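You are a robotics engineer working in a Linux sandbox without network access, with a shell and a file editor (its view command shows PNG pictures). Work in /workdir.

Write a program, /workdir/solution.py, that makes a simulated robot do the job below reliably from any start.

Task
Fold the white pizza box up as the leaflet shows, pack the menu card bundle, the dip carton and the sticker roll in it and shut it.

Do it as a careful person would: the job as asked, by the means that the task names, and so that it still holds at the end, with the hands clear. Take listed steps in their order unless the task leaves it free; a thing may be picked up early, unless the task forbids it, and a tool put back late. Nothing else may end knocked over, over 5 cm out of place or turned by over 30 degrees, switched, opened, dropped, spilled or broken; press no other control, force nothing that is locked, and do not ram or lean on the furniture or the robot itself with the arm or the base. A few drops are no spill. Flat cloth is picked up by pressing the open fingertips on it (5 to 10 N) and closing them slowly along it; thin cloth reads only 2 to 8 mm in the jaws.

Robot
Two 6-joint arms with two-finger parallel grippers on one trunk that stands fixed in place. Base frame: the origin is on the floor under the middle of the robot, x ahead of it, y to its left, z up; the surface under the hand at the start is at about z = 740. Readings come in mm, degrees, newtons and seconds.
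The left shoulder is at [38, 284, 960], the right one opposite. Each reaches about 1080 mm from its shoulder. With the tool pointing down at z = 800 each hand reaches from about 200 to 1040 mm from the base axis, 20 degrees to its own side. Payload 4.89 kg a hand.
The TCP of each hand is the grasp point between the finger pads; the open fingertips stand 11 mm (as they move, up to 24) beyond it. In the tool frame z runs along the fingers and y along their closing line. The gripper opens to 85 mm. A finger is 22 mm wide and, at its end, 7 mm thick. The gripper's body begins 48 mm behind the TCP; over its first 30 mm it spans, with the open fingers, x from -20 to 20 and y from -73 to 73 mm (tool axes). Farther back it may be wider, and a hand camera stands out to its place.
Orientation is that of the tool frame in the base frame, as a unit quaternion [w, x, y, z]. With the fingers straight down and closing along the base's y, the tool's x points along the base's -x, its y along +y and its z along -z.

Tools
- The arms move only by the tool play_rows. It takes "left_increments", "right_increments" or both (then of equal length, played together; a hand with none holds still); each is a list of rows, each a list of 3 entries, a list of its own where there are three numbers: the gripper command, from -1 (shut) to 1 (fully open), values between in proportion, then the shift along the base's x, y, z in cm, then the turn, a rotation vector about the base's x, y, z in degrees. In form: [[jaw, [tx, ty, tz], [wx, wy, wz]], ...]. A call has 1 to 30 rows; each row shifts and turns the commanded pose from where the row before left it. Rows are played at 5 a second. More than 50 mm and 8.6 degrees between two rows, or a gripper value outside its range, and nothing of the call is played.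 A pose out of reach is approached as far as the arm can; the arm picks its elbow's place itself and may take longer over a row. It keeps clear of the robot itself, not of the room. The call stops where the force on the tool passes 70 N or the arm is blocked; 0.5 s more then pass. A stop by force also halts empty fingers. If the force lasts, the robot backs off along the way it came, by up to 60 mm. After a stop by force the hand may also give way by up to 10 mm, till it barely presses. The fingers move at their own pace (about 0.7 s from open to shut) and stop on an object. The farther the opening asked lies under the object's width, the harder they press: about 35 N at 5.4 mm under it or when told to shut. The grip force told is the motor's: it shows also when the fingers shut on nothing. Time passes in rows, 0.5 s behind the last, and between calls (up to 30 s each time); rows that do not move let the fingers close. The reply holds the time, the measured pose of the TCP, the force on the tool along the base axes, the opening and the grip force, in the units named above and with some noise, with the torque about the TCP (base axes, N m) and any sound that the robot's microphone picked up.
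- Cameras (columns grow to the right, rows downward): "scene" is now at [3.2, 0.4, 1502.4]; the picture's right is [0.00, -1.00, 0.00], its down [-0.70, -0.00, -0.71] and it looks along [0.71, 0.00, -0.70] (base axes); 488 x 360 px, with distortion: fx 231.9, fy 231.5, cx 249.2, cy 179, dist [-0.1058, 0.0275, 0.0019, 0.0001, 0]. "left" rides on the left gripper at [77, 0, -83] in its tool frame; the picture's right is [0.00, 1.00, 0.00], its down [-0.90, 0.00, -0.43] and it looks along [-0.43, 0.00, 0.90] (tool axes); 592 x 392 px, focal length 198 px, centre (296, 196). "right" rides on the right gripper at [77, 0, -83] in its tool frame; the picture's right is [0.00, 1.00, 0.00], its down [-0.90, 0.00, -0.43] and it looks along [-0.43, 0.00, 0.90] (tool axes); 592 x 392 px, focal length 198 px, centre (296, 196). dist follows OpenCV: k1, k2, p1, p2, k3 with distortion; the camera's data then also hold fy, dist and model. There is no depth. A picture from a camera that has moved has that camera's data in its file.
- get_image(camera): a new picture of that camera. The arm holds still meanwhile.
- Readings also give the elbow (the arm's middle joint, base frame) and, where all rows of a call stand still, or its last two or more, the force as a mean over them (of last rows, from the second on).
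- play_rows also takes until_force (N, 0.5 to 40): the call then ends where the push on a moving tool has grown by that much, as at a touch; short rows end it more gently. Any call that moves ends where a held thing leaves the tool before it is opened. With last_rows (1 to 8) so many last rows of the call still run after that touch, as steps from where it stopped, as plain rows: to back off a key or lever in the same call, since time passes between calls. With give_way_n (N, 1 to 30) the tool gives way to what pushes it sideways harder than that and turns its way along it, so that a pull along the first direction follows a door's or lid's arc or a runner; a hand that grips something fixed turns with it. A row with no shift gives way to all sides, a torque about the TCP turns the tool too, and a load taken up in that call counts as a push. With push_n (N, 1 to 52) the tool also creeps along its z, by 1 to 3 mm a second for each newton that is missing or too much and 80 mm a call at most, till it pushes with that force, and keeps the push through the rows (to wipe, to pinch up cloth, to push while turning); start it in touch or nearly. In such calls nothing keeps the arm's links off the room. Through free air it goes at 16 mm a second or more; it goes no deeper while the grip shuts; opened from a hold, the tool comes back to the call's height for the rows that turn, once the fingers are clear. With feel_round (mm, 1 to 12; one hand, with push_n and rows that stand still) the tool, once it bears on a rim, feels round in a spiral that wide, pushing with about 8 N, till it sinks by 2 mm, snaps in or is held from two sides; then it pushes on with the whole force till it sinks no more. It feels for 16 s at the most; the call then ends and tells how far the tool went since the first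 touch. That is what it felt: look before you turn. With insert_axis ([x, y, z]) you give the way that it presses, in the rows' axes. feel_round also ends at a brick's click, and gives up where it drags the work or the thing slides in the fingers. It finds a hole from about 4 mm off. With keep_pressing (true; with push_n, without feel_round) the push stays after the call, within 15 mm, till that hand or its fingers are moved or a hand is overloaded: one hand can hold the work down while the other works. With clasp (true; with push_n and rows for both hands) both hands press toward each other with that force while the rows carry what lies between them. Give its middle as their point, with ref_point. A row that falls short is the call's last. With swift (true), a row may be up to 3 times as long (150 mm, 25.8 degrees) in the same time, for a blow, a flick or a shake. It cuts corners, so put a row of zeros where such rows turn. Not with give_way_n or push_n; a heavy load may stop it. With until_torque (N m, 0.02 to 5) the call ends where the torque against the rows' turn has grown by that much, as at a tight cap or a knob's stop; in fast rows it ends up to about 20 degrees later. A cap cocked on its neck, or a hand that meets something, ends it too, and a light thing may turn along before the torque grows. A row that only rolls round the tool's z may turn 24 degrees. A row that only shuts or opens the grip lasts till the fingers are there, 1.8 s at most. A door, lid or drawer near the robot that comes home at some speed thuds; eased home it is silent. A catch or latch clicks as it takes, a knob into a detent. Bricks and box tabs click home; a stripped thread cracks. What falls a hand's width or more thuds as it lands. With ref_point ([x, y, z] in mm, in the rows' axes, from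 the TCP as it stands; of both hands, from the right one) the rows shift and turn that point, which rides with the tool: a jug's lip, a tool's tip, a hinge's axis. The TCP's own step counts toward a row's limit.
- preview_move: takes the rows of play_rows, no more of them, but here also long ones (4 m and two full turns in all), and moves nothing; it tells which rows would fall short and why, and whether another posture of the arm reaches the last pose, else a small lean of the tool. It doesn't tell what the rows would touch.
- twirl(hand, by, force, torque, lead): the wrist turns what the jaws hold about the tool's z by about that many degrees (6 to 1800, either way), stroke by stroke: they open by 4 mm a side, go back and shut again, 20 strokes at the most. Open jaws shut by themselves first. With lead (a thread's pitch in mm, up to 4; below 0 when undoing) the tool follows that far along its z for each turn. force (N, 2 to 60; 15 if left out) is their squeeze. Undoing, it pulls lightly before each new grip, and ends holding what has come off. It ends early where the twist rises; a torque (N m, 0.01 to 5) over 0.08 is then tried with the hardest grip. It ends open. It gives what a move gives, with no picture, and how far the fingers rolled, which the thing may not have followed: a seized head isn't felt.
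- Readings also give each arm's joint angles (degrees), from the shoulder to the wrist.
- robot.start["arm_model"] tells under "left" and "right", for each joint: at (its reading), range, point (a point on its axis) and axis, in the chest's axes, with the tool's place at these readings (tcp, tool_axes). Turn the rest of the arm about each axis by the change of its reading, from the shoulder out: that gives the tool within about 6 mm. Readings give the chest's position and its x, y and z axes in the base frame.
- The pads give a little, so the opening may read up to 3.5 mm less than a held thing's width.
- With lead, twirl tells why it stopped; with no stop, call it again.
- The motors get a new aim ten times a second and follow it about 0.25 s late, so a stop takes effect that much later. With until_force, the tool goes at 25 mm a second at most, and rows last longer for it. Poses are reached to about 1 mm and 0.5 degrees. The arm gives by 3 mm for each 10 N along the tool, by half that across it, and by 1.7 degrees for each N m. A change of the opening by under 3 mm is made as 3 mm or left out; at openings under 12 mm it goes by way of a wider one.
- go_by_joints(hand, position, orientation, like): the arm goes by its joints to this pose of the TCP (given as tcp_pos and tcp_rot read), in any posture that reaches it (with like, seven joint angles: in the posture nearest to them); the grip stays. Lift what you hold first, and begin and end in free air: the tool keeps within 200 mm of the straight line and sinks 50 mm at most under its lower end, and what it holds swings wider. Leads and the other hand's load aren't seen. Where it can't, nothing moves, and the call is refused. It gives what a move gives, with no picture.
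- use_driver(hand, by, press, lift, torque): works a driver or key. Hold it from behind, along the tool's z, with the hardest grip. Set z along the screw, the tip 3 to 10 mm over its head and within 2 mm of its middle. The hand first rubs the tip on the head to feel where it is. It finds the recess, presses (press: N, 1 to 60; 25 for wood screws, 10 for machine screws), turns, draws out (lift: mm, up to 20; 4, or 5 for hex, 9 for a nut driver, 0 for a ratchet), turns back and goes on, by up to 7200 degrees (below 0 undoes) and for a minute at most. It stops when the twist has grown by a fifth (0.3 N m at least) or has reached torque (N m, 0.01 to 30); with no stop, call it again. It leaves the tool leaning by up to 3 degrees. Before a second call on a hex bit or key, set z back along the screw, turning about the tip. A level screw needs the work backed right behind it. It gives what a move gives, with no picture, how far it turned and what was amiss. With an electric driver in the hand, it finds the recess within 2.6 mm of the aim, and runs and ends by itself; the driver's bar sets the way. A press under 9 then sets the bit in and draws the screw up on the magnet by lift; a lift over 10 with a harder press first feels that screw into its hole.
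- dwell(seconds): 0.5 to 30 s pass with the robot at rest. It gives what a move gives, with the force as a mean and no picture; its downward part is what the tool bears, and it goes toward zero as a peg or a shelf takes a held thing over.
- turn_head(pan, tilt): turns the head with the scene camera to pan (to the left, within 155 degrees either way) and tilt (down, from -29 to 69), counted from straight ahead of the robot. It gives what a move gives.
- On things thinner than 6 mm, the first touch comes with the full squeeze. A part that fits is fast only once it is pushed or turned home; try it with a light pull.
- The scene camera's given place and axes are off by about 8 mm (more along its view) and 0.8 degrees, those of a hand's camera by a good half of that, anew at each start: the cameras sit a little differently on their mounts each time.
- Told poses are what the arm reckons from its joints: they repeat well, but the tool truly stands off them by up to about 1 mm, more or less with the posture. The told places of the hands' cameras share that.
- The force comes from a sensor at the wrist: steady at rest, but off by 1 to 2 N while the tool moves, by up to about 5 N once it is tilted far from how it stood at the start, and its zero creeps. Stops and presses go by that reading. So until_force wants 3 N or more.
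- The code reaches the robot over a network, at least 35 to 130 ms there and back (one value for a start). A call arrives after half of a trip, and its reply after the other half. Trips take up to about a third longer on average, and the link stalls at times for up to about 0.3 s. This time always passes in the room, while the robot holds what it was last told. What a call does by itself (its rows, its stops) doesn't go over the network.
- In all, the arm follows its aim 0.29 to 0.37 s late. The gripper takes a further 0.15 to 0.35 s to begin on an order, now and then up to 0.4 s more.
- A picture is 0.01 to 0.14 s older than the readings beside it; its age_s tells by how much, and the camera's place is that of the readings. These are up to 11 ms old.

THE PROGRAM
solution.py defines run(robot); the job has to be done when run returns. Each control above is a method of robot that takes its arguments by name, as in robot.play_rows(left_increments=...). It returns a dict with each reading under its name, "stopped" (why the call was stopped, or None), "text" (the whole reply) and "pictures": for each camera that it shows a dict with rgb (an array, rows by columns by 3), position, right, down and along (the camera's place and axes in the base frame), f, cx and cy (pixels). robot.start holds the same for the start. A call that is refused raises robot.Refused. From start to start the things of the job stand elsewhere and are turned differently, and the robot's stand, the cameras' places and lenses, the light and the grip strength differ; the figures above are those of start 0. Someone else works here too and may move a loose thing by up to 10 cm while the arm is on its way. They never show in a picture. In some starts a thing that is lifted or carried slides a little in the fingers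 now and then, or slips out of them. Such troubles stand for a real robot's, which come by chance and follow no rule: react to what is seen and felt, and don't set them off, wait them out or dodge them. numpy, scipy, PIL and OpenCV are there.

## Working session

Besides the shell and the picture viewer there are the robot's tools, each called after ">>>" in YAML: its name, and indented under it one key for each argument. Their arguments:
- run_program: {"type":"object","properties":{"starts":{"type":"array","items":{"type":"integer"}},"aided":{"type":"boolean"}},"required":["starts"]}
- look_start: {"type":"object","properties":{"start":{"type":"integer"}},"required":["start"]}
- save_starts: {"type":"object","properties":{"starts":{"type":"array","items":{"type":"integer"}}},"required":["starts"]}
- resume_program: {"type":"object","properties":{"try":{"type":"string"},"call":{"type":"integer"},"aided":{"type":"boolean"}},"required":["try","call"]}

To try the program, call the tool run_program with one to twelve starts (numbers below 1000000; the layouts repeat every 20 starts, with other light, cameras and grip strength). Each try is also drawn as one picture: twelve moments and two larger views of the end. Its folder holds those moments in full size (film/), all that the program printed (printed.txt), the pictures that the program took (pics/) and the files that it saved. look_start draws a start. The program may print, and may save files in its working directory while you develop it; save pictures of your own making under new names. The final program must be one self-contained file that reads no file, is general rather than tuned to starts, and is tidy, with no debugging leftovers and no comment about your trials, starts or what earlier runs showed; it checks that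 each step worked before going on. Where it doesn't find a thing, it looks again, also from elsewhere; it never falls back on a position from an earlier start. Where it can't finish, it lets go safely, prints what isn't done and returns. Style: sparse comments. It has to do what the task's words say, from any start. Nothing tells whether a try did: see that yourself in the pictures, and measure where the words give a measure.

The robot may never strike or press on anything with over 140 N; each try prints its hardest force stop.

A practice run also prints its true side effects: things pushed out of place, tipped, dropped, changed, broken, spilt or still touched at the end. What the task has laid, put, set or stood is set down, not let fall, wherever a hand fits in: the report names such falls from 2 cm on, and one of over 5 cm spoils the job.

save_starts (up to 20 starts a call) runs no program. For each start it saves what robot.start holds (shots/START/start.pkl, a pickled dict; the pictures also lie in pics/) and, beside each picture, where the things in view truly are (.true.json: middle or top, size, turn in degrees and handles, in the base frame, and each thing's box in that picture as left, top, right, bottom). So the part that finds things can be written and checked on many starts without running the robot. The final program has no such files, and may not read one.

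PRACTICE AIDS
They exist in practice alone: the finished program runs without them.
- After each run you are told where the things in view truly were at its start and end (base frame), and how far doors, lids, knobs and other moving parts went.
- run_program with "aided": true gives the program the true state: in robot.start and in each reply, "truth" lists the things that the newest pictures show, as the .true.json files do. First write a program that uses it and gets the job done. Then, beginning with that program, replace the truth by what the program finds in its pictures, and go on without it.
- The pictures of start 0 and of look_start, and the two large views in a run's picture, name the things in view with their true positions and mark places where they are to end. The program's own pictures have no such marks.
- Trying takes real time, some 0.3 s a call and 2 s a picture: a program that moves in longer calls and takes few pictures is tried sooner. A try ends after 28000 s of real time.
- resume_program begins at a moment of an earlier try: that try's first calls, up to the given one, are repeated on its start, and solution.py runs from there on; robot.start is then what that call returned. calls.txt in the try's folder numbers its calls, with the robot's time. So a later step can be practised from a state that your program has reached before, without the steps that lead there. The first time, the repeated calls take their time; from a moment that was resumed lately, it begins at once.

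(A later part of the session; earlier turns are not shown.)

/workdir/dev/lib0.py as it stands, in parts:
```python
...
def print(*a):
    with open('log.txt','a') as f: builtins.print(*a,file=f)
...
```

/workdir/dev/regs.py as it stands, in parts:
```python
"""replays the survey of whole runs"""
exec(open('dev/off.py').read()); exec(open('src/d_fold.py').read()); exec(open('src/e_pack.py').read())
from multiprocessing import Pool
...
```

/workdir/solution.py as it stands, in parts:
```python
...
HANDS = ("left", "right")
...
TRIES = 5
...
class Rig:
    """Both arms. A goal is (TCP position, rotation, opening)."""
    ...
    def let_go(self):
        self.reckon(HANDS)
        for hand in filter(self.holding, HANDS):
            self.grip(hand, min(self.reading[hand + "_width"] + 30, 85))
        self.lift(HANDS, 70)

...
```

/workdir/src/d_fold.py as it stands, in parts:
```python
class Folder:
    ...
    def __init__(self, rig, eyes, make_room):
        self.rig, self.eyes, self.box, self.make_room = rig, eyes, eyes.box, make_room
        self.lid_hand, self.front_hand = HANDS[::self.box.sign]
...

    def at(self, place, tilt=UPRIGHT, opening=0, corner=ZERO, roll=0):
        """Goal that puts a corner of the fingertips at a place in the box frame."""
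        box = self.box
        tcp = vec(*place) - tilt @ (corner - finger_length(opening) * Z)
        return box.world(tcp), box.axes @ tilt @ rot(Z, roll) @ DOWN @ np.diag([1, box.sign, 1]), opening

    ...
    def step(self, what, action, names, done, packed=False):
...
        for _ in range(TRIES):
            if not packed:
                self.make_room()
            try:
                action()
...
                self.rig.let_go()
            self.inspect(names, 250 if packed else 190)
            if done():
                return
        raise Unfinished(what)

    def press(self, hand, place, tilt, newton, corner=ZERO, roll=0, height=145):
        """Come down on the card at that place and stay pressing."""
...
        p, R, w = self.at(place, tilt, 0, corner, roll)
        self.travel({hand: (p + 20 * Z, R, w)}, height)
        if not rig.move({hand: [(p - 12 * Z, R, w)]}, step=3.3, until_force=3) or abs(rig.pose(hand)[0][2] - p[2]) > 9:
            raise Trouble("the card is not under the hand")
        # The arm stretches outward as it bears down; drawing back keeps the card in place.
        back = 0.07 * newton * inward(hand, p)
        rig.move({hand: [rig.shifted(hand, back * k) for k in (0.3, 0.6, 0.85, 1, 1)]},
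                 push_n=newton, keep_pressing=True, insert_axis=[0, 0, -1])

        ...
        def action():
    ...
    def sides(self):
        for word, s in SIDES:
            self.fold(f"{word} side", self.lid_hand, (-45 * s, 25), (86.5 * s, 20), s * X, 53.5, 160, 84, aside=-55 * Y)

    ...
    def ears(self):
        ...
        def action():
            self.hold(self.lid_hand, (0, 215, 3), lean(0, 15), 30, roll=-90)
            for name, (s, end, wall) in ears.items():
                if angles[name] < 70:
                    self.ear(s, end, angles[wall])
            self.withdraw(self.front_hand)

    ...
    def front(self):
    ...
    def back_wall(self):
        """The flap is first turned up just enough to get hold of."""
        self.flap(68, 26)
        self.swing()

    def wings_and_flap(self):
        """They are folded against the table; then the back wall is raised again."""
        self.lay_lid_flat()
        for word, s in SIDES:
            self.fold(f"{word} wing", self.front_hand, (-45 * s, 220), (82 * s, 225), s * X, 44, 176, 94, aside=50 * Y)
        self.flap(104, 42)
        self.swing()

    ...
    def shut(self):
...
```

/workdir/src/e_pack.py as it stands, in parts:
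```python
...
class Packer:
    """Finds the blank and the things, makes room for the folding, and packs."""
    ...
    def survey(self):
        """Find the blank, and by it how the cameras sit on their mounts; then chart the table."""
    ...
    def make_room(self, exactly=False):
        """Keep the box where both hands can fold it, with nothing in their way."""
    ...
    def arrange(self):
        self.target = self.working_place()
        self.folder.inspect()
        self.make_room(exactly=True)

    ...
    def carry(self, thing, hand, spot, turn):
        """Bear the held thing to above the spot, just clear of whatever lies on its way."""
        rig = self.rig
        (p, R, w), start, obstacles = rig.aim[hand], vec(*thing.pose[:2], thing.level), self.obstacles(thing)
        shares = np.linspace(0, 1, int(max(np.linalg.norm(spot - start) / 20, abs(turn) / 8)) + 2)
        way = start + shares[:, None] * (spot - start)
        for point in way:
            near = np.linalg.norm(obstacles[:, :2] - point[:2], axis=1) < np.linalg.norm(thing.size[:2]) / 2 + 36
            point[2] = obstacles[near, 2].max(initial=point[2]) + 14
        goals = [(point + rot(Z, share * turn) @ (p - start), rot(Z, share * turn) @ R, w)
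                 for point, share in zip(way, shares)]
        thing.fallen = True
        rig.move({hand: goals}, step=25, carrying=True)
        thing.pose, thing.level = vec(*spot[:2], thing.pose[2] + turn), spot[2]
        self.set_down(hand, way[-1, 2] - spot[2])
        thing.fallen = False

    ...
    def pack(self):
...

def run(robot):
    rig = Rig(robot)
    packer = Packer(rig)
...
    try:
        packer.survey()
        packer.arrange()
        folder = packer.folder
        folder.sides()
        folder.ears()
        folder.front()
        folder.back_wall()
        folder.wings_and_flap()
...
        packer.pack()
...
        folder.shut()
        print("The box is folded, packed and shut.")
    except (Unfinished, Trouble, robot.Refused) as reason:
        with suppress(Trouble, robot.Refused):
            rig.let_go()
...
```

```bash
cd /workdir && python - <<'P'
def edit(f,pairs):
    s=open('src/'+f).read()
    for a,b in pairs:
        assert s.count(a)==1,(f,a,s.count(a))
        s=s.replace(a,b)
    open('src/'+f,'w').write(s)
edit('d_fold.py',[('''        self.lid_hand, self.front_hand = HANDS[::self.box.sign]
''','''        self.lid_hand, self.front_hand = HANDS[::self.box.sign]
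        self.firmness = 1
'''),
('''        for _ in range(TRIES):
            if not packed:
                self.make_room()
            try:
                action()
            except Trouble:
                self.rig.let_go()
''','''        """Do the action and look, till the pictures show that it is done."""
        self.firmness = 1
        for _ in range(TRIES):
            if not packed:
                self.make_room()
            try:
                action()
            except Trouble as trouble:
                if "passed its limit" in str(trouble):
                    self.firmness = max(0.8, self.firmness - 0.1)
                self.rig.let_go()
'''),
('''        rig = self.rig
        p, R, w = self.at(place, tilt, 0, corner, roll)
''','''        rig, newton = self.rig, newton * self.firmness
        p, R, w = self.at(place, tilt, 0, corner, roll)
''')])
s=open('src/e_pack.py').read()
a=s.index('def run(robot):')
s=s[:a]+'''def run(robot):
    rig = Rig(robot)
    packer = Packer(rig)
    undone = ["folding the box", "packing it", "shutting it"]
    try:
        packer.survey()
        packer.arrange()
        folder = packer.folder
        folder.sides()
        folder.ears()
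        folder.front()
        folder.back_wall()
        folder.wings_and_flap()
        undone.pop(0)
        packer.pack()
        undone.pop(0)
        folder.shut()
        print("The box is folded, packed and shut.")
    except (Unfinished, Trouble, robot.Refused) as reason:
        with suppress(Trouble, robot.Refused):
            rig.let_go()
        print(f"Stopped: {reason}. Not done: {', '.join(undone)}.")
'''
open('src/e_pack.py','w').write(s)
P
dev/build; awk 'length>120' solution.py; grep -nE "truth|open\(|pickle|log\(|print\(" solution.py; grep -nE "#|\"\"\"" solution.py | cut -c1-150 | head -70
```

```text
1325 solution.py
1321:        print("The box is folded, packed and shut.")
1325:        print(f"Stopped: {reason}. Not done: {', '.join(undone)}.")
1:"""Fold a pizza box from its flat blank, pack three things in it and shut it.
5:"""
25:    """A move went wrong; the step can be tried again."""
29:    """The job cannot go on."""
69:    """How far the fingertips stand beyond the TCP."""
74:    """How much farther out this pose lies than the arm reaches with ease."""
91:    """Both arms. A goal is (TCP position, rotation, opening)."""
143:        """Play a list of goals for each hand; True if a touch ended the move."""
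151:            # A row that falls short ends the call as well, but is not told as a stop.
170:        """A stop or a press leaves the aim off the true pose, so take that anew."""
191:        """Up to that height of the TCP, across and down, by feel from the careful height on."""
220:    """Each panel's parent and flat outline; an outline begins and ends at the panel's hinge."""
248:    """Points along every panel's outline: panel number, flat place and direction."""
263:    """Where the box lies and how far each crease is folded."""
286:        """Rotations and shifts that take the flat panels to their folded places."""
298:        """Where flat points of a named panel, or of numbered ones, now are in the base frame."""
306:        """Height of the table, or of the floor, back wall or open lid at that place."""
316:    """A thing to pack. The jaws close across its width, which is its own y."""
349:    """A picture from a hand's camera, with maps of how warm its pixels are beside the blue table."""
377:        """The card can look bluish too, but it is far brighter."""
383:        """Mask of what neither this hand's shut fingers nor the other hand cover."""
424:        """Points on the box's outline: panel, flat place, pixel found and outward normal."""
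447:    """Pattern search for the best score."""
462:    """The sum of these maps of the pictures, laid out on the table's grid."""
467:    """Keeps the model of the box in step with what the hands' cameras show."""
479:        """Match the flat outline against a map of the table; True if it stands out."""
494:        """Fit the outline by least squares; returns the share of it that lies on edges."""
523:        """How much card the outline covers, and how brown the named panels' cut edges are."""
567:        """Measure the box's place and the named creases anew; True if the model fits."""
582:        # An outline can fit fairly well with one crease far out, so each is also tried from other angles.
594:        """Fit the thing's shape to patches of its colour, within that far of its last place; True if one fits."""
629:    """The steps of the leaflet. One hand holds the card down while the other folds."""
637:        """Goal that puts a corner of the fingertips at a place in the box frame."""
658:        """Look at the box with both hands; if it is not as expected, again from higher up."""
670:        """Do the action and look, till the pictures show that it is done."""
687:        """Come down on the card at that place and stay pressing."""
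693:        # The arm stretches outward as it bears down; drawing back keeps the card in place.
699:        """A look with one hand while the other holds the box."""
713:        """Bite into a flat panel's edge and lever it up; it springs back to some 20 degrees."""
730:            # No table under the finger: it has to come in above the table's edge, yet below the card's top.
741:        """Push a raised panel over and hold it: the crease keeps some 0.6 of that angle."""
812:        """Raise the front panels and push them over, so that they stay curled inward."""
832:        """Pinch the front wall double over the ears, and press its tabs home from above."""
844:        # The outer finger stands the front wall up, the inner one lays the inner wall over.
894:        """Pull the lid straight by the flap, stand the back wall up and lay it back to that angle."""
937:        """The flap is first turned up just enough to get hold of."""
942:        """They are folded against the table; then the back wall is raised again."""
950:        """With the lid bent forward, the wings would catch on the back ears."""
958:        """Goal that puts the leading finger on the outside of the lid, that far from its crease."""
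964:        """Push the lid up and over, while the other hand holds the front wall."""
974:        # Unless it catches, the lid springs back to about here.
984:        """One hand bends the flap in behind the front wall as the other brings the lid down."""
988:            """One finger on the lid, the other against the back wall."""
1030:    """Mask on the table's grid of what lies under these convex shapes."""
1046:    """Finds the blank and the things, makes room for the folding, and packs."""
1049:    # What the blank and the fingers take up of the table during the folding.
1064:        """Find the blank, and by it how the cameras sit on their mounts; then chart the table."""
1097:        """What the blank covers on its way to the target, and the folding there."""
1103:        """How far the front hand has to reach for the far back ear."""
1107:        """A pose of the blank, square to the robot and in reach of both hands, with the most room."""
1133:        """A place on the blank that the table bears, and a lean with which the hand reaches it."""
1142:        """Slide the blank under one fingertip of each hand."""
1169:        """Keep the box where both hands can fold it, with nothing in their way."""
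1201:        """The best TCP position and rotation to take the thing by its width, and their merit."""
1220:        """Close in on the thing, look again from just above it and grip it; returns the hand's roll."""
1243:        """Bear the held thing to above the spot, just clear of whatever lies on its way."""
1260:        """Lower what the hand holds by about that much, till it bears, and open."""
1269:        """One try at moving the thing; it is looked for afterward, wherever it has got to."""
1289:        """Inside, and clear of where the wings and the flap come down."""
```

```bash
cd /workdir && ls && wc -l solution.py && python -c "import ast;ast.parse(open('solution.py').read());print('ok')" && grep -n "open(\|log\.txt\|truth\|import " solution.py | head -20 && md5sum solution.py
```

```text
dev
pics
runs
shots
solution.py
src
src_v59
src_v64
src_v67
src_v72
src_v73
start0
tmp
1325 solution.py
ok
6:import re
7:from contextlib import suppress
8:from itertools import product
10:import cv2
11:import numpy as np
12:from scipy.optimize import least_squares
13:from scipy.spatial.transform import Rotation
f1d00da7e754e02f4f649000452748e9  solution.py
```

```bash
cd /workdir && sed -n 1,330p solution.py
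```

```text
"""Fold a pizza box from its flat blank, pack three things in it and shut it.

Box frame: origin under the middle of the box's floor, y toward the lid, x away
from the robot, z up. Lengths are in mm, angles in degrees, forces in newtons.
"""
import re
from contextlib import suppress
from itertools import product

import cv2
import numpy as np
from scipy.optimize import least_squares
from scipy.spatial.transform import Rotation

HANDS = ("left", "right")
X, Y, Z = UPRIGHT = np.eye(3)
ZERO = np.zeros(3)
DOWN = np.diag([-1.0, 1.0, -1.0])
ARM_AXIS = {"left": np.array([60.0, 420.0]), "right": np.array([60.0, -420.0])}
TABLE = 740.0
TRIES = 5


class Trouble(Exception):
    """A move went wrong; the step can be tried again."""


class Unfinished(Exception):
    """The job cannot go on."""


def other(hand):
    return HANDS[1 - HANDS.index(hand)]


def vec(*values):
    return np.array(values, float)


def sind(angle):
    return np.sin(np.radians(angle))


def cosd(angle):
    return np.cos(np.radians(angle))


def heading(direction):
    return np.degrees(np.arctan2(direction[1], direction[0]))


def wrap(angle, period=360):
    return (angle + period / 2) % period - period / 2


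def rot(axis, angle=1.0):
    return cv2.Rodrigues(np.radians(np.asarray(axis, float) * angle))[0]


def rotvec(matrix):
    return Rotation.from_matrix(matrix).as_rotvec(degrees=True)


def lean(toward_x, toward_y):
    return rot(vec(-toward_y, toward_x, 0))


def finger_length(opening):
    """How far the fingertips stand beyond the TCP."""
    return float(np.interp(opening, [0, 21, 43, 64, 85], [24.5, 24.6, 22.8, 18.6, 11.5]))


def overreach(hand, p, R):
    """How much farther out this pose lies than the arm reaches with ease."""
    wrist = p - 242 * R[:, 2]
    limit = np.hypot(100 + np.sqrt(max(805 ** 2 - (wrist[2] - 960) ** 2, 0)), 134)
    return np.linalg.norm(wrist[:2] - ARM_AXIS[hand]) - limit


def inward(hand, p):
    way = np.append(ARM_AXIS[hand] - p[:2], 0)
    return way / np.linalg.norm(way)


def in_reach(hand, goal):
    p, R, w = goal
    return p + inward(hand, p) * max(0, overreach(hand, p, R)), R, w


class Rig:
    """Both arms. A goal is (TCP position, rotation, opening)."""

    def __init__(self, robot):
        self.robot = robot
        self.reading = robot.start
        self.aim = {h: (*self.pose(h), min(85.0, robot.start[h + "_width"])) for h in HANDS}
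        self.clicks = 0

    def call(self, control, **arguments):
        reply = getattr(self.robot, control)(**arguments)
        if "left_tcp_pos" in reply:
            self.reading = reply
        for sounds in re.findall(r"heard:(.*)", reply["text"]):
            self.clicks += sounds.count("click")
        return reply

    def pose(self, hand):
        w, *xyz = self.reading[hand + "_tcp_rot"]
        return vec(*self.reading[hand + "_tcp_pos"]), Rotation.from_quat([*xyz, w]).as_matrix()

    def tip(self, hand):
        p, R = self.pose(hand)
        return p + R[:, 2] * finger_length(self.aim[hand][2])

    def force(self, hand):
        return vec(*self.reading[hand + "_force"])

    def shifted(self, hand, shift=ZERO, opening=None):
        p, R, w = self.aim[hand]
        return p + shift, R, w if opening is None else opening

    def wait(self, seconds):
        self.call("dwell", seconds=seconds)

    def _cut(self, hand, path, step):
        (p0, R0, _), goals = self.aim[hand], []
        for p, R, w in path:
            turn = rotvec(R @ R0.T)
            n = int(np.ceil(max(1, np.linalg.norm(p - p0) / step, np.linalg.norm(turn) / 8.4)))
            goals += [(p0 + (p - p0) * k / n, rot(turn, k / n) @ R0, w) for k in range(1, n + 1)]
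            p0, R0 = p, R
        return goals

    def _rows(self, hand, goals):
        rows = []
        for goal in goals:
            (p0, R0, _), (p, R, w) = self.aim[hand], goal
            rows.append([w / 42.5 - 1, ((p - p0) / 10).tolist(), rotvec(R @ R0.T).tolist()])
            self.aim[hand] = goal
        return rows

    def move(self, paths, step=45, carrying=False, **options):
        """Play a list of goals for each hand; True if a touch ended the move."""
        todo = {h: self._cut(h, path, step) for h, path in paths.items()}
        n = max(map(len, todo.values()))
        todo = {h: goals + goals[-1:] * (n - len(goals)) for h, goals in todo.items()}
        for first in range(0, n, 30):
            rows = {h + "_increments": self._rows(h, goals[first:first + 30]) for h, goals in todo.items()}
            reply = self.call("play_rows", **rows, **options)
            stopped = reply["stopped"]
            # A row that falls short ends the call as well, but is not told as a stop.
            short = re.search(r"out of reach.*?row (\d+).*?short by ([\d.]+)", reply["text"])
            if not (stopped or short):
                continue
            self.reckon(todo)
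            if not stopped:
                if float(short[2]) > 12 or "meet" in short[0]:
                    raise Trouble("the arm does not get there")
                played = first + int(short[1])
            elif "held thing" in stopped and not carrying:
                played = max(first + int(re.search(r"row (\d+)", stopped)[1]) - 2, 0)
            elif "until_force" in options and not re.search("held thing|passed its limit", stopped):
                return True
            else:
                raise Trouble(stopped)
            return played < n and self.move({h: goals[played:] for h, goals in todo.items()}, step, carrying, **options)
        return False

    def reckon(self, hands):
        """A stop or a press leaves the aim off the true pose, so take that anew."""
        for h in hands:
            self.aim[h] = (*self.pose(h), self.aim[h][2])

    def lift(self, hands, height):
        self.move({h: [in_reach(h, self.shifted(h, height * Z))] for h in hands})
        self.reckon(hands)

    def grip(self, hand, opening):
        self.move({hand: [self.shifted(hand, opening=opening)] * 5})

    def holding(self, hand):
        return self.reading[hand + "_width"] > self.aim[hand][2] + 1.2 and self.reading[hand + "_finger_force"] > 2

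    def let_go(self):
        self.reckon(HANDS)
        for hand in filter(self.holding, HANDS):
            self.grip(hand, min(self.reading[hand + "_width"] + 30, 85))
        self.lift(HANDS, 70)

    def travel(self, goals, height, careful=0, **options):
        """Up to that height of the TCP, across and down, by feel from the careful height on."""
        paths = {}
        for hand, (p, R, w) in goals.items():
            p0, R0, w0 = self.aim[hand]
            roll0, roll = heading(-R0[:, 0]), heading(-R[:, 0])
            tilt0, tilt = rotvec(R0 @ DOWN @ rot(Z, -roll0)), rotvec(R @ DOWN @ rot(Z, -roll))
            start, end = vec(*p0[:2], max(height, p0[2])), vec(*p[:2], max(height, p[2]))
            n = int(np.ceil(max(1, np.linalg.norm(end - start) / 45,
                                (abs(roll - roll0) + np.linalg.norm(tilt - tilt0)) / 8.4)))
            across = [(start + (end - start) * k,
                       rot(tilt0 + (tilt - tilt0) * k) @ rot(Z, roll0 + (roll - roll0) * k) @ DOWN, w)
                      for k in np.arange(1, n + 1) / n]
            above = [in_reach(hand, goal) for goal in [(start, R0, w0)] * int(start[2] > p0[2]) + across]
            paths[hand] = above + [(vec(*p[:2], max(careful, p[2])), R, w)]
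        self.move(paths, **options)
        low = {hand: [goal] for hand, goal in goals.items() if goal[0][2] < careful}
        if low and self.move(low, until_force=10, **options):
            raise Trouble("something is in the hand's way")


CARD = 3.0
SIDES = (("near", -1), ("far", 1))
BACK_HINGE = vec(0, 91.5, 1.5)
WALLS = ("near side", "far side")
CHAIN = ("front wall", "wall top", "inner wall")
LID = ("back wall", "lid", "flap")


def make_panels():
    """Each panel's parent and flat outline; an outline begins and ends at the panel's hinge."""
    def across(*half):
        return list(half) + [(-x, y) for x, y in half[::-1]]

    panels = {
        "floor": (None, across((86.5, -91.5), (86.5, 91.5))),
        "front wall": ("floor", across((86.5, -91.5), (86.5, -144.5))),
        "wall top": ("front wall", across((83.5, -144.5), (83.5, -151.5))),
        "inner wall": ("wall top", across((83.5, -151.5), (82, -203.3))),
        "back wall": ("floor", across((86.5, 91.5), (86.5, 144.5))),
        "lid": ("back wall", across((82, 144.5), (82, 317.7))),
        "flap": ("lid", across((77, 317.7), (66, 361.9))),
    }
    for word, s in SIDES:
        def mirror(*points, end=1):
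            return [(s * x, end * y) for x, y in points]

        panels[f"{word} side"] = ("floor", mirror((86.5, -88.2), (140, -88.2), (140, 88.2), (86.5, 88.2)))
        for which, end in (("front", -1), ("back", 1)):
            panels[f"{word} {which} ear"] = (f"{word} side", mirror(
                (88.5, 88.2), (88.5, 148.3), (126, 148.3), (138, 133), (138, 88.2), end=end))
        panels[f"{word} wing"] = ("lid", mirror(
            (82, 149), (94, 154), (106, 165), (117, 180), (127, 201), (127, 294), (82, 310.5)))
    return {name: (parent, np.array([(x, y, CARD / 2) for x, y in outline]))
            for name, (parent, outline) in panels.items()}


def make_rim():
    """Points along every panel's outline: panel number, flat place and direction."""
    points = []
    for number, (_, outline) in enumerate(PANELS.values()):
        for a, b in zip(outline, np.roll(outline, -1, axis=0)):
            length = np.linalg.norm(b - a)
            count = int(length / 7)
            points += [(number, a + (b - a) * (k + 1) / (count + 1), (b - a) / length) for k in range(count)]
    return tuple(map(np.array, zip(*points)))


PANELS = make_panels()
RIM = make_rim()


class Box:
    """Where the box lies and how far each crease is folded."""

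    def __init__(self, x, y, yaw, table=TABLE):
        self.angles = dict.fromkeys(PANELS, 0.0)
        self.framed = self.known_frames = None
        self.sign = 1 if cosd(yaw) > 0 else -1
        self.put(x, y, yaw, table)

    def put(self, x, y, yaw, table=None):
        self.origin = vec(x, y, self.origin[2] if table is None else table)
        self.yaw = yaw
        self.axes = rot(Z, yaw) @ np.diag([self.sign, 1, 1])

    def pose(self):
        return vec(*self.origin[:2], self.yaw)

    def world(self, points):
        return self.origin + points @ self.axes.T

    def local(self, points):
        return (points - self.origin) @ self.axes

    def frames(self):
        """Rotations and shifts that take the flat panels to their folded places."""
        if self.framed != self.angles:
            frames = {"floor": (UPRIGHT, ZERO)}
            for name, (parent, outline) in list(PANELS.items())[1:]:
                hinge, side = outline[-1] - outline[0], outline[1] - outline[0]
                turn = self.angles[name] * np.sign(hinge[0] * side[1] - hinge[1] * side[0])
                R, (R0, t0) = rot(hinge / np.linalg.norm(hinge), turn), frames[parent]
                frames[name] = (R0 @ R, t0 + R0 @ (outline[0] - R @ outline[0]))
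            self.framed, self.known_frames = dict(self.angles), tuple(map(np.array, zip(*frames.values())))
        return self.known_frames

    def folded(self, panels, flat):
        """Where flat points of a named panel, or of numbered ones, now are in the base frame."""
        R, t = (part[list(PANELS).index(panels) if isinstance(panels, str) else panels] for part in self.frames())
        return self.world((R @ flat[..., None])[..., 0] + t)

    def solids(self):
        return [self.folded(name, np.vstack([outline - Z, outline + Z])) for name, (_, outline) in PANELS.items()]

    def support(self, place):
        """Height of the table, or of the floor, back wall or open lid at that place."""
        x, y, _ = self.local(vec(*place[:2], 0))
        _, along, up = self.local(np.array([self.folded(name, PANELS[name][1][0]) for name in ("front wall", *LID)])).T
        return self.origin[2] + (np.interp(y, along, up + CARD / 2, 0, 0) if abs(x) < 86 else 0)

    def height(self):
        return np.vstack(self.solids())[:, 2].max() - self.origin[2]


class Thing:
    """A thing to pack. The jaws close across its width, which is its own y."""

    def __init__(self, name, size, hues, saturation, slot, symmetry):
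        self.name, self.size, self.hues, self.saturation = name, vec(*size), hues, saturation
        self.slot, self.symmetry = vec(*slot, CARD), symmetry
        self.pose, self.level, self.fallen = None, TABLE, False

    def solid(self, grow=0):
        if self.symmetry < 90:
            turns = np.arange(0, 360, 22.5)
            corners = np.column_stack([cosd(turns), sind(turns)])
        else:
            corners = vec((1, 1), (1, -1), (-1, -1), (-1, 1))
        points = np.array([(*corner * (self.size[:2] / 2 + grow), z) for z in (0, self.size[2]) for corner in corners])
        return points @ rot(Z, self.pose[2]).T + (*self.pose[:2], self.level)
```

>>> run_program:
  starts: [200,201,202,203,204,205,206,207,208,209,210,211]
  aided: false

```text
start 200: the program ran to its end; ended at 781 s after 395 calls; force stops 0; side effects: none; picture: runs/075_start200/film.png
truly, at the start (base frame, mm): white pizza box middle [698.0, -119.0, 741.0], turned -13.0 degrees; menu card bundle middle [751.0, 433.0, 749.0], turned -164.0 degrees; white pizza box inside top [699.0, -118.0, 743.0], turned -13.0 degrees; dip carton middle [906.0, -383.0, 752.0], turned -28.0 degrees; sticker roll middle [688.0, -443.0, 751.0], turned 106.0 degrees; white pizza box left lid wing middle [651.0, 133.0, 741.0], turned to 0.0 degrees (shut 90.0, open 0.0); white pizza box left back ear middle [615.0, 21.0, 741.0], turned to 0.0 degrees (shut 90.0, open 0.0); white pizza box inner wall middle [658.0, -292.0, 741.0], turned to -0.0 degrees (shut 90.0, open 0.0); white pizza box wall top middle [665.0, -264.0, 741.0], turned to -0.0 degrees (shut 90.0, open 0.0); white pizza box lid middle [751.0, 106.0, 741.0], turned to 0.0 degrees (shut 90.0, open 0.0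); white pizza box front wall middle [672.0, -235.0, 741.0], turned to -0.0 degrees (shut 90.0, open 0.0); white pizza box back wall middle [725.0, -4.0, 741.0], turned to -0.0 degrees (shut 90.0, open 0.0); white pizza box right front ear middle [782.0, -259.0, 741.0], turned to -0.0 degrees (shut 90.0, open 0.0); white pizza box lid flap middle [775.0, 212.0, 741.0], turned to 0.0 degrees (shut 90.0, open 0.0); white pizza box left side middle [588.0, -94.0, 741.0], turned to -0.0 degrees (shut 90.0, open 0.0); white pizza box left front ear middle [562.0, -208.0, 741.0], turned to -0.0 degrees (shut 90.0, open 0.0)
truly, at the end (base frame, mm): white pizza box lid middle [689.0, -71.0, 797.0], turned to 90.7 degrees (shut 90.0, open 0.0); white pizza box wall top middle [687.0, -167.0, 795.0], turned to 88.9 degrees (shut 90.0, open 0.0); white pizza box lid flap middle [687.0, -158.0, 778.0], turned to 88.8 degrees (shut 90.0, open 0.0); white pizza box right side middle [775.0, -80.0, 768.0], turned to 89.2 degrees (shut 90.0, open 0.0); white pizza box inner wall middle [687.0, -163.0, 769.0], turned to 90.3 degrees (shut 90.0, open 0.0); white pizza box front wall middle [686.0, -170.0, 768.0], turned to 89.5 degrees (shut 90.0, open 0.0); white pizza box left lid wing middle [610.0, -73.0, 777.0], turned to 99.6 degrees (shut 90.0, open 0.0); white pizza box back wall middle [690.0, 15.0, 768.0], turned to 87.5 degrees (shut 90.0, open 0.0); white pizza box left side middle [602.0, -76.0, 768.0], turned to 89.2 degrees (shut 90.0, open 0.0); leaflet middle [1057.0, -12.0, 873.0], turned -82.0 degrees
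truly, parts that move: white pizza box left lid wing turns from 90 (shut) to 0 (open) degrees: 0 at the start, 0 to 169.6 on the way, 99.6 at the end; white pizza box left back ear turns from 90 (shut) to 0 (open) degrees: 0 at the start, -53.5 to 155 on the way, 89.4 at the end; white pizza box inner wall turns from 90 (shut) to 0 (open) degrees: -0 at the start, -0 to 123.8 on the way, 90.3 at the end; white pizza box wall top turns from 90 (shut) to 0 (open) degrees: -0 at the start, -0.4 to 90.4 on the way, 88.9 at the end; white pizza box lid turns from 90 (shut) to 0 (open) degrees: 0 at the start, -2.3 to 90.7 on the way, 90.7 at the end; white pizza box front wall turns from 90 (shut) to 0 (open) degrees: -0 at the start, -0 to 90.6 on the way, 89.5 at the end; white pizza box back wall turns from 90 (shut) to 0 (open) degrees: -0 at the start, -0.2 to 90.5 on the way, 87.5 at the end; white pizza box right front ear turns from 90 (shut) to 0 (open) degrees: -0 at the start, -41.7 to 150.3 on the way, 89.6 at the end
The box is folded, packed and shut.

start 201: the program ran to its end; ended at 757 s after 388 calls; force stops 0; side effects: none; picture: runs/075_start201/film.png
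truly, at the start (base frame, mm): white pizza box middle [662.0, -16.0, 741.0], turned -21.0 degrees; menu card bundle middle [778.0, 455.0, 749.0], turned 146.0 degrees; white pizza box inside top [663.0, -14.0, 743.0], turned -21.0 degrees; dip carton middle [669.0, -277.0, 752.0], turned 20.0 degrees; sticker roll middle [807.0, -380.0, 751.0], turned 124.0 degrees; white pizza box left lid wing middle [648.0, 240.0, 741.0], turned to 0.0 degrees (shut 90.0, open 0.0); white pizza box left back ear middle [598.0, 134.0, 741.0], turned to 0.0 degrees (shut 90.0, open 0.0); white pizza box lid middle [743.0, 201.0, 741.0], turned to 0.0 degrees (shut 90.0, open 0.0); white pizza box back wall middle [704.0, 95.0, 741.0], turned to -0.0 degrees (shut 90.0, open 0.0); white pizza box left side middle [556.0, 24.0, 741.0], turned to -0.0 degrees (shut 90.0, open 0.0); white pizza box lid flap middle [782.0, 302.0, 741.0], turned to 0.0 degrees (shut 90.0, open 0.0); white pizza box right lid wing middle [841.0, 168.0, 741.0], turned to 0.0 degrees (shut 90.0, open 0.0); white pizza box inner wall middle [600.0, -182.0, 741.0], turned to -0.0 degrees (shut 90.0, open 0.0); white pizza box wall top middle [610.0, -155.0, 741.0], turned to -0.0 degrees (shut 90.0, open 0.0); white pizza box right back ear middle [809.0, 54.0, 741.0], turned to 0.0 degrees (shut 90.0, open 0.0); white pizza box front wall middle [620.0, -127.0, 741.0], turned to -0.0 degrees (shut 90.0, open 0.0)
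truly, at the end (base frame, mm): white pizza box lid middle [622.0, 40.0, 796.0], turned to 91.2 degrees (shut 90.0, open 0.0); white pizza box wall top middle [618.0, -56.0, 795.0], turned to 87.5 degrees (shut 90.0, open 0.0); white pizza box lid flap middle [618.0, -48.0, 776.0], turned to 88.3 degrees (shut 90.0, open 0.0); white pizza box right side middle [708.0, 29.0, 768.0], turned to 89.2 degrees (shut 90.0, open 0.0); white pizza box inner wall middle [618.0, -52.0, 769.0], turned to 91.8 degrees (shut 90.0, open 0.0); white pizza box front wall middle [618.0, -59.0, 768.0], turned to 89.5 degrees (shut 90.0, open 0.0); white pizza box left lid wing middle [543.0, 39.0, 776.0], turned to 100.0 degrees (shut 90.0, open 0.0); white pizza box left side middle [534.0, 36.0, 768.0], turned to 89.2 degrees (shut 90.0, open 0.0); white pizza box back wall middle [625.0, 125.0, 768.0], turned to 87.6 degrees (shut 90.0, open 0.0); leaflet middle [985.0, -5.0, 873.0], turned -105.0 degrees
truly, parts that move: white pizza box left lid wing turns from 90 (shut) to 0 (open) degrees: 0 at the start, 0 to 170.4 on the way, 100 at the end; white pizza box left back ear turns from 90 (shut) to 0 (open) degrees: 0 at the start, -51 to 155.7 on the way, 89.5 at the end; white pizza box lid turns from 90 (shut) to 0 (open) degrees: 0 at the start, -2.4 to 91.2 on the way, 91.2 at the end; white pizza box back wall turns from 90 (shut) to 0 (open) degrees: -0 at the start, -0.2 to 90.5 on the way, 87.6 at the end; white pizza box left side turns from 90 (shut) to 0 (open) degrees: -0 at the start, -0 to 152.6 on the way, 89.2 at the end; white pizza box lid flap turns from 90 (shut) to 0 (open) degrees: 0 at the start, 0 to 107.3 on the way, 88.3 at the end; white pizza box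 right lid wing turns from 90 (shut) to 0 (open) degrees: 0 at the start, 0 to 171.7 on the way, 100.8 at the end; white pizza box inner wall turns from 90 (shut) to 0 (open) degrees: -0 at the start, -0 to 122.8 on the way, 91.8 at the end
The box is folded, packed and shut.

start 202: the program ran to its end; ended at 774 s after 399 calls; force stops 0; side effects: none; picture: runs/075_start202/film.png
truly, at the start (base frame, mm): white pizza box middle [749.0, -28.0, 741.0], turned -4.0 degrees; menu card bundle middle [824.0, 450.0, 749.0], turned 126.0 degrees; white pizza box inside top [750.0, -26.0, 743.0], turned -4.0 degrees; dip carton middle [813.0, -311.0, 752.0], turned -75.0 degrees; sticker roll middle [660.0, -333.0, 751.0], turned -5.0 degrees; white pizza box left lid wing middle [664.0, 214.0, 741.0], turned to 0.0 degrees (shut 90.0, open 0.0); white pizza box left back ear middle [645.0, 98.0, 741.0], turned to 0.0 degrees (shut 90.0, open 0.0); white pizza box left side middle [637.0, -20.0, 741.0], turned to 0.0 degrees (shut 90.0, open 0.0); white pizza box lid middle [767.0, 203.0, 741.0], turned to 0.0 degrees (shut 90.0, open 0.0); white pizza box back wall middle [758.0, 90.0, 741.0], turned to -0.0 degrees (shut 90.0, open 0.0); white pizza box left front ear middle [628.0, -137.0, 741.0], turned to -0.0 degrees (shut 90.0, open 0.0); white pizza box inner wall middle [736.0, -205.0, 741.0], turned to -0.0 degrees (shut 90.0, open 0.0); white pizza box lid flap middle [775.0, 311.0, 741.0], turned to 0.0 degrees (shut 90.0, open 0.0); white pizza box wall top middle [738.0, -176.0, 741.0], turned to -0.0 degrees (shut 90.0, open 0.0); white pizza box front wall middle [741.0, -146.0, 741.0], turned to -0.0 degrees (shut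 90.0, open 0.0); white pizza box right lid wing middle [869.0, 198.0, 741.0], turned to 0.0 degrees (shut 90.0, open 0.0)
truly, at the end (base frame, mm): white pizza box lid middle [697.0, -58.0, 795.0], turned to 91.8 degrees (shut 90.0, open 0.0); white pizza box wall top middle [695.0, -153.0, 795.0], turned to 90.4 degrees (shut 90.0, open 0.0); white pizza box lid flap middle [696.0, -145.0, 774.0], turned to 87.9 degrees (shut 90.0, open 0.0); white pizza box right side middle [784.0, -66.0, 768.0], turned to 89.3 degrees (shut 90.0, open 0.0); white pizza box inner wall middle [695.0, -149.0, 768.0], turned to 88.8 degrees (shut 90.0, open 0.0); white pizza box front wall middle [695.0, -157.0, 768.0], turned to 89.5 degrees (shut 90.0, open 0.0); white pizza box left lid wing middle [618.0, -60.0, 775.0], turned to 99.3 degrees (shut 90.0, open 0.0); white pizza box left side middle [610.0, -64.0, 768.0], turned to 89.4 degrees (shut 90.0, open 0.0); white pizza box back wall middle [698.0, 28.0, 768.0], turned to 87.6 degrees (shut 90.0, open 0.0); leaflet middle [1095.0, 12.0, 873.0], turned -103.0 degrees
truly, parts that move: white pizza box left lid wing turns from 90 (shut) to 0 (open) degrees: 0 at the start, 0 to 169 on the way, 99.3 at the end; white pizza box left back ear turns from 90 (shut) to 0 (open) degrees: 0 at the start, -45.3 to 155.3 on the way, 89.5 at the end; white pizza box left side turns from 90 (shut) to 0 (open) degrees: 0 at the start, 0 to 151.1 on the way, 89.4 at the end; white pizza box lid turns from 90 (shut) to 0 (open) degrees: 0 at the start, -1.9 to 91.8 on the way, 91.8 at the end; white pizza box back wall turns from 90 (shut) to 0 (open) degrees: -0 at the start, -0.2 to 90.5 on the way, 87.6 at the end; white pizza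 box left front ear turns from 90 (shut) to 0 (open) degrees: -0 at the start, -45.4 to 155.4 on the way, 89.6 at the end; white pizza box inner wall turns from 90 (shut) to 0 (open) degrees: -0 at the start, -0 to 123.9 on the way, 88.8 at the end; white pizza box lid flap turns from 90 (shut) to 0 (open) degrees: 0 at the start, 0 to 109.1 on the way, 87.9 at the end
The box is folded, packed and shut.

start 203: the program ran to its end; ended at 771 s after 387 calls; force stops 0; side effects: none; picture: runs/075_start203/film.png
truly, at the start (base frame, mm): white pizza box middle [557.0, 6.0, 741.0], turned 0.0 degrees; menu card bundle middle [640.0, 437.0, 749.0], turned -67.0 degrees; white pizza box inside top [557.0, 8.0, 743.0], turned 0.0 degrees; dip carton middle [513.0, -328.0, 752.0], turned -14.0 degrees; sticker roll middle [740.0, -170.0, 751.0], turned 114.0 degrees; white pizza box lid middle [559.0, 238.0, 741.0], turned to 0.0 degrees (shut 90.0, open 0.0); white pizza box back wall middle [558.0, 125.0, 741.0], turned to -0.0 degrees (shut 90.0, open 0.0); white pizza box left lid wing middle [456.0, 242.0, 741.0], turned to 0.0 degrees (shut 90.0, open 0.0); white pizza box left back ear middle [445.0, 125.0, 741.0], turned to 0.0 degrees (shut 90.0, open 0.0); white pizza box right lid wing middle [661.0, 241.0, 741.0], turned to 0.0 degrees (shut 90.0, open 0.0); white pizza box right back ear middle [671.0, 123.0, 741.0], turned to 0.0 degrees (shut 90.0, open 0.0); white pizza box lid flap middle [559.0, 346.0, 741.0], turned to 0.0 degrees (shut 90.0, open 0.0); white pizza box left side middle [444.0, 7.0, 741.0], turned to 0.0 degrees (shut 90.0, open 0.0); white pizza box right side middle [671.0, 6.0, 741.0], turned to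 0.0 degrees (shut 90.0, open 0.0); white pizza box inner wall middle [557.0, -171.0, 741.0], turned to -0.0 degrees (shut 90.0, open 0.0); white pizza box wall top middle [557.0, -142.0, 741.0], turned to -0.0 degrees (shut 90.0, open 0.0)
truly, at the end (base frame, mm): white pizza box lid middle [532.0, -20.0, 795.0], turned to 91.8 degrees (shut 90.0, open 0.0); white pizza box wall top middle [533.0, -116.0, 795.0], turned to 89.4 degrees (shut 90.0, open 0.0); white pizza box lid flap middle [533.0, -108.0, 774.0], turned to 87.8 degrees (shut 90.0, open 0.0); white pizza box right side middle [619.0, -27.0, 768.0], turned to 89.2 degrees (shut 90.0, open 0.0); white pizza box inner wall middle [533.0, -112.0, 768.0], turned to 89.8 degrees (shut 90.0, open 0.0); white pizza box front wall middle [533.0, -119.0, 768.0], turned to 89.5 degrees (shut 90.0, open 0.0); white pizza box left lid wing middle [454.0, -25.0, 775.0], turned to 100.4 degrees (shut 90.0, open 0.0); white pizza box left side middle [445.0, -28.0, 768.0], turned to 89.2 degrees (shut 90.0, open 0.0); white pizza box back wall middle [532.0, 65.0, 768.0], turned to 87.6 degrees (shut 90.0, open 0.0); leaflet middle [879.0, 122.0, 873.0], turned -92.0 degrees
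truly, parts that move: white pizza box lid turns from 90 (shut) to 0 (open) degrees: 0 at the start, -2.5 to 91.8 on the way, 91.8 at the end; white pizza box back wall turns from 90 (shut) to 0 (open) degrees: -0 at the start, -0.8 to 90.5 on the way, 87.6 at the end; white pizza box left lid wing turns from 90 (shut) to 0 (open) degrees: 0 at the start, 0 to 171.2 on the way, 100.4 at the end; white pizza box left back ear turns from 90 (shut) to 0 (open) degrees: 0 at the start, -52.1 to 155.5 on the way, 89.4 at the end; white pizza box right lid wing turns from 90 (shut) to 0 (open) degrees: 0 at the start, 0 to 171.3 on the way, 100.5 at the end; white pizza box right back ear turns from 90 (shut) to 0 (open) degrees: 0 at the start, -35.9 to 150.6 on the way, 89.4 at the end; white pizza box lid flap turns from 90 (shut) to 0 (open) degrees: 0 at the start, 0 to 109.7 on the way, 87.8 at the end; white pizza box left side turns from 90 (shut) to 0 (open) degrees: 0 at the start, 0 to 152.9 on the way, 89.2 at the end
The box is folded, packed and shut.

start 204: the program ran to its end; ended at 801 s after 402 calls; force stops 0; side effects: none; picture: runs/075_start204/film.png
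truly, at the start (base frame, mm): white pizza box middle [727.0, 13.0, 741.0], turned 12.0 degrees; menu card bundle middle [746.0, 489.0, 749.0], turned 18.0 degrees; white pizza box inside top [726.0, 15.0, 743.0], turned 12.0 degrees; dip carton middle [809.0, -241.0, 752.0], turned -173.0 degrees; sticker roll middle [1022.0, -136.0, 751.0], turned -53.0 degrees; white pizza box left lid wing middle [578.0, 222.0, 741.0], turned to 0.0 degrees (shut 90.0, open 0.0); white pizza box left back ear middle [592.0, 105.0, 741.0], turned to 0.0 degrees (shut 90.0, open 0.0); white pizza box lid middle [680.0, 239.0, 741.0], turned to -0.0 degrees (shut 90.0, open 0.0); white pizza box back wall middle [703.0, 129.0, 741.0], turned to -0.0 degrees (shut 90.0, open 0.0); white pizza box lid flap middle [658.0, 346.0, 741.0], turned to 0.0 degrees (shut 90.0, open 0.0); white pizza box right lid wing middle [780.0, 264.0, 741.0], turned to 0.0 degrees (shut 90.0, open 0.0); white pizza box left side middle [616.0, -10.0, 741.0], turned to -0.0 degrees (shut 90.0, open 0.0); white pizza box right back ear middle [813.0, 151.0, 741.0], turned to 0.0 degrees (shut 90.0, open 0.0); white pizza box left front ear middle [640.0, -125.0, 741.0], turned to -0.0 degrees (shut 90.0, open 0.0); white pizza box inner wall middle [763.0, -161.0, 741.0], turned to -0.0 degrees (shut 90.0, open 0.0); white pizza box wall top middle [757.0, -132.0, 741.0], turned to -0.0 degrees (shut 90.0, open 0.0)
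truly, at the end (base frame, mm): white pizza box lid middle [716.0, -97.0, 795.0], turned to 91.9 degrees (shut 90.0, open 0.0); white pizza box wall top middle [716.0, -193.0, 794.0], turned to 92.2 degrees (shut 90.0, open 0.0); white pizza box lid flap middle [716.0, -185.0, 774.0], turned to 87.8 degrees (shut 90.0, open 0.0); white pizza box right side middle [802.0, -104.0, 768.0], turned to 89.4 degrees (shut 90.0, open 0.0); white pizza box inner wall middle [716.0, -189.0, 768.0], turned to 87.1 degrees (shut 90.0, open 0.0); white pizza box front wall middle [716.0, -196.0, 768.0], turned to 89.5 degrees (shut 90.0, open 0.0); white pizza box left lid wing middle [637.0, -101.0, 775.0], turned to 100.5 degrees (shut 90.0, open 0.0); white pizza box back wall middle [715.0, -12.0, 768.0], turned to 87.6 degrees (shut 90.0, open 0.0); white pizza box left side middle [629.0, -105.0, 768.0], turned to 89.6 degrees (shut 90.0, open 0.0); leaflet middle [1131.0, 171.0, 873.0], turned -109.0 degrees
truly, parts that move: white pizza box left lid wing turns from 90 (shut) to 0 (open) degrees: 0 at the start, 0 to 171.2 on the way, 100.5 at the end; white pizza box left back ear turns from 90 (shut) to 0 (open) degrees: 0 at the start, -39.4 to 154.3 on the way, 89.5 at the end; white pizza box lid turns from 90 (shut) to 0 (open) degrees: -0 at the start, -1.9 to 91.9 on the way, 91.9 at the end; white pizza box back wall turns from 90 (shut) to 0 (open) degrees: -0 at the start, -0.1 to 90.5 on the way, 87.6 at the end; white pizza box lid flap turns from 90 (shut) to 0 (open) degrees: 0 at the start, 0 to 109.6 on the way, 87.8 at the end; white pizza box right lid wing turns from 90 (shut) to 0 (open) degrees: 0 at the start, 0 to 169.7 on the way, 99.5 at the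 end; white pizza box left side turns from 90 (shut) to 0 (open) degrees: -0 at the start, -0 to 149.6 on the way, 89.6 at the end; white pizza box right back ear turns from 90 (shut) to 0 (open) degrees: 0 at the start, -36.7 to 150.6 on the way, 89.5 at the end
The box is folded, packed and shut.

start 205: the program ran to its end; ended at 799 s after 396 calls; force stops 0; side effects: none; picture: runs/075_start205/film.png
truly, at the start (base frame, mm): white pizza box middle [638.0, 94.0, 741.0], turned -161.0 degrees; menu card bundle middle [711.0, 379.0, 749.0], turned 111.0 degrees; white pizza box inside top [638.0, 92.0, 743.0], turned -161.0 degrees; dip carton middle [633.0, -351.0, 752.0], turned -51.0 degrees; sticker roll middle [832.0, -350.0, 751.0], turned 135.0 degrees; white pizza box lid flap middle [748.0, -228.0, 741.0], turned to 0.0 degrees (shut 90.0, open 0.0); white pizza box inner wall middle [580.0, 262.0, 741.0], turned to -0.0 degrees (shut 90.0, open 0.0); white pizza box wall top middle [590.0, 234.0, 741.0], turned to -0.0 degrees (shut 90.0, open 0.0); white pizza box front wall middle [600.0, 206.0, 741.0], turned to -0.0 degrees (shut 90.0, open 0.0); white pizza box right lid wing middle [617.0, -162.0, 741.0], turned to 0.0 degrees (shut 90.0, open 0.0); white pizza box right front ear middle [493.0, 168.0, 741.0], turned to -0.0 degrees (shut 90.0, open 0.0); white pizza box lid middle [713.0, -125.0, 741.0], turned to 0.0 degrees (shut 90.0, open 0.0); white pizza box left front ear middle [707.0, 242.0, 741.0], turned to -0.0 degrees (shut 90.0, open 0.0); white pizza box right side middle [531.0, 57.0, 741.0], turned to 0.0 degrees (shut 90.0, open 0.0); white pizza box left side middle [745.0, 130.0, 741.0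], turned to 0.0 degrees (shut 90.0, open 0.0); white pizza box right back ear middle [569.0, -54.0, 741.0], turned to 0.0 degrees (shut 90.0, open 0.0)
truly, at the end (base frame, mm): white pizza box lid middle [611.0, 90.0, 796.0], turned to 91.3 degrees (shut 90.0, open 0.0); white pizza box wall top middle [609.0, 186.0, 794.0], turned to 92.6 degrees (shut 90.0, open 0.0); white pizza box lid flap middle [609.0, 177.0, 776.0], turned to 88.2 degrees (shut 90.0, open 0.0); white pizza box left side middle [697.0, 98.0, 768.0], turned to 89.5 degrees (shut 90.0, open 0.0); white pizza box inner wall middle [609.0, 182.0, 768.0], turned to 86.6 degrees (shut 90.0, open 0.0); white pizza box front wall middle [609.0, 189.0, 768.0], turned to 89.5 degrees (shut 90.0, open 0.0); white pizza box right lid wing middle [532.0, 93.0, 776.0], turned to 99.8 degrees (shut 90.0, open 0.0); white pizza box right side middle [524.0, 96.0, 768.0], turned to 89.6 degrees (shut 90.0, open 0.0); white pizza box back wall middle [612.0, 4.0, 768.0], turned to 87.6 degrees (shut 90.0, open 0.0); leaflet middle [1023.0, -104.0, 873.0], turned -85.0 degrees
truly, parts that move: white pizza box lid flap turns from 90 (shut) to 0 (open) degrees: 0 at the start, 0 to 107.2 on the way, 88.2 at the end; white pizza box inner wall turns from 90 (shut) to 0 (open) degrees: -0 at the start, -0 to 124.5 on the way, 86.6 at the end; white pizza box wall top turns from 90 (shut) to 0 (open) degrees: -0 at the start, -0 to 93.9 on the way, 92.6 at the end; white pizza box front wall turns from 90 (shut) to 0 (open) degrees: -0 at the start, -0 to 90.6 on the way, 89.5 at the end; white pizza box right lid wing turns from 90 (shut) to 0 (open) degrees: 0 at the start, 0 to 170.2 on the way, 99.8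 at the end; white pizza box right front ear turns from 90 (shut) to 0 (open) degrees: -0 at the start, -48.4 to 156.6 on the way, 89.6 at the end; white pizza box lid turns from 90 (shut) to 0 (open) degrees: 0 at the start, -2.3 to 91.3 on the way, 91.3 at the end; white pizza box left front ear turns from 90 (shut) to 0 (open) degrees: -0 at the start, -45 to 149.4 on the way, 89.6 at the end
The box is folded, packed and shut.

start 206: the program ran to its end; ended at 815 s after 392 calls; force stops 0; side effects: none; picture: runs/075_start206/film.png
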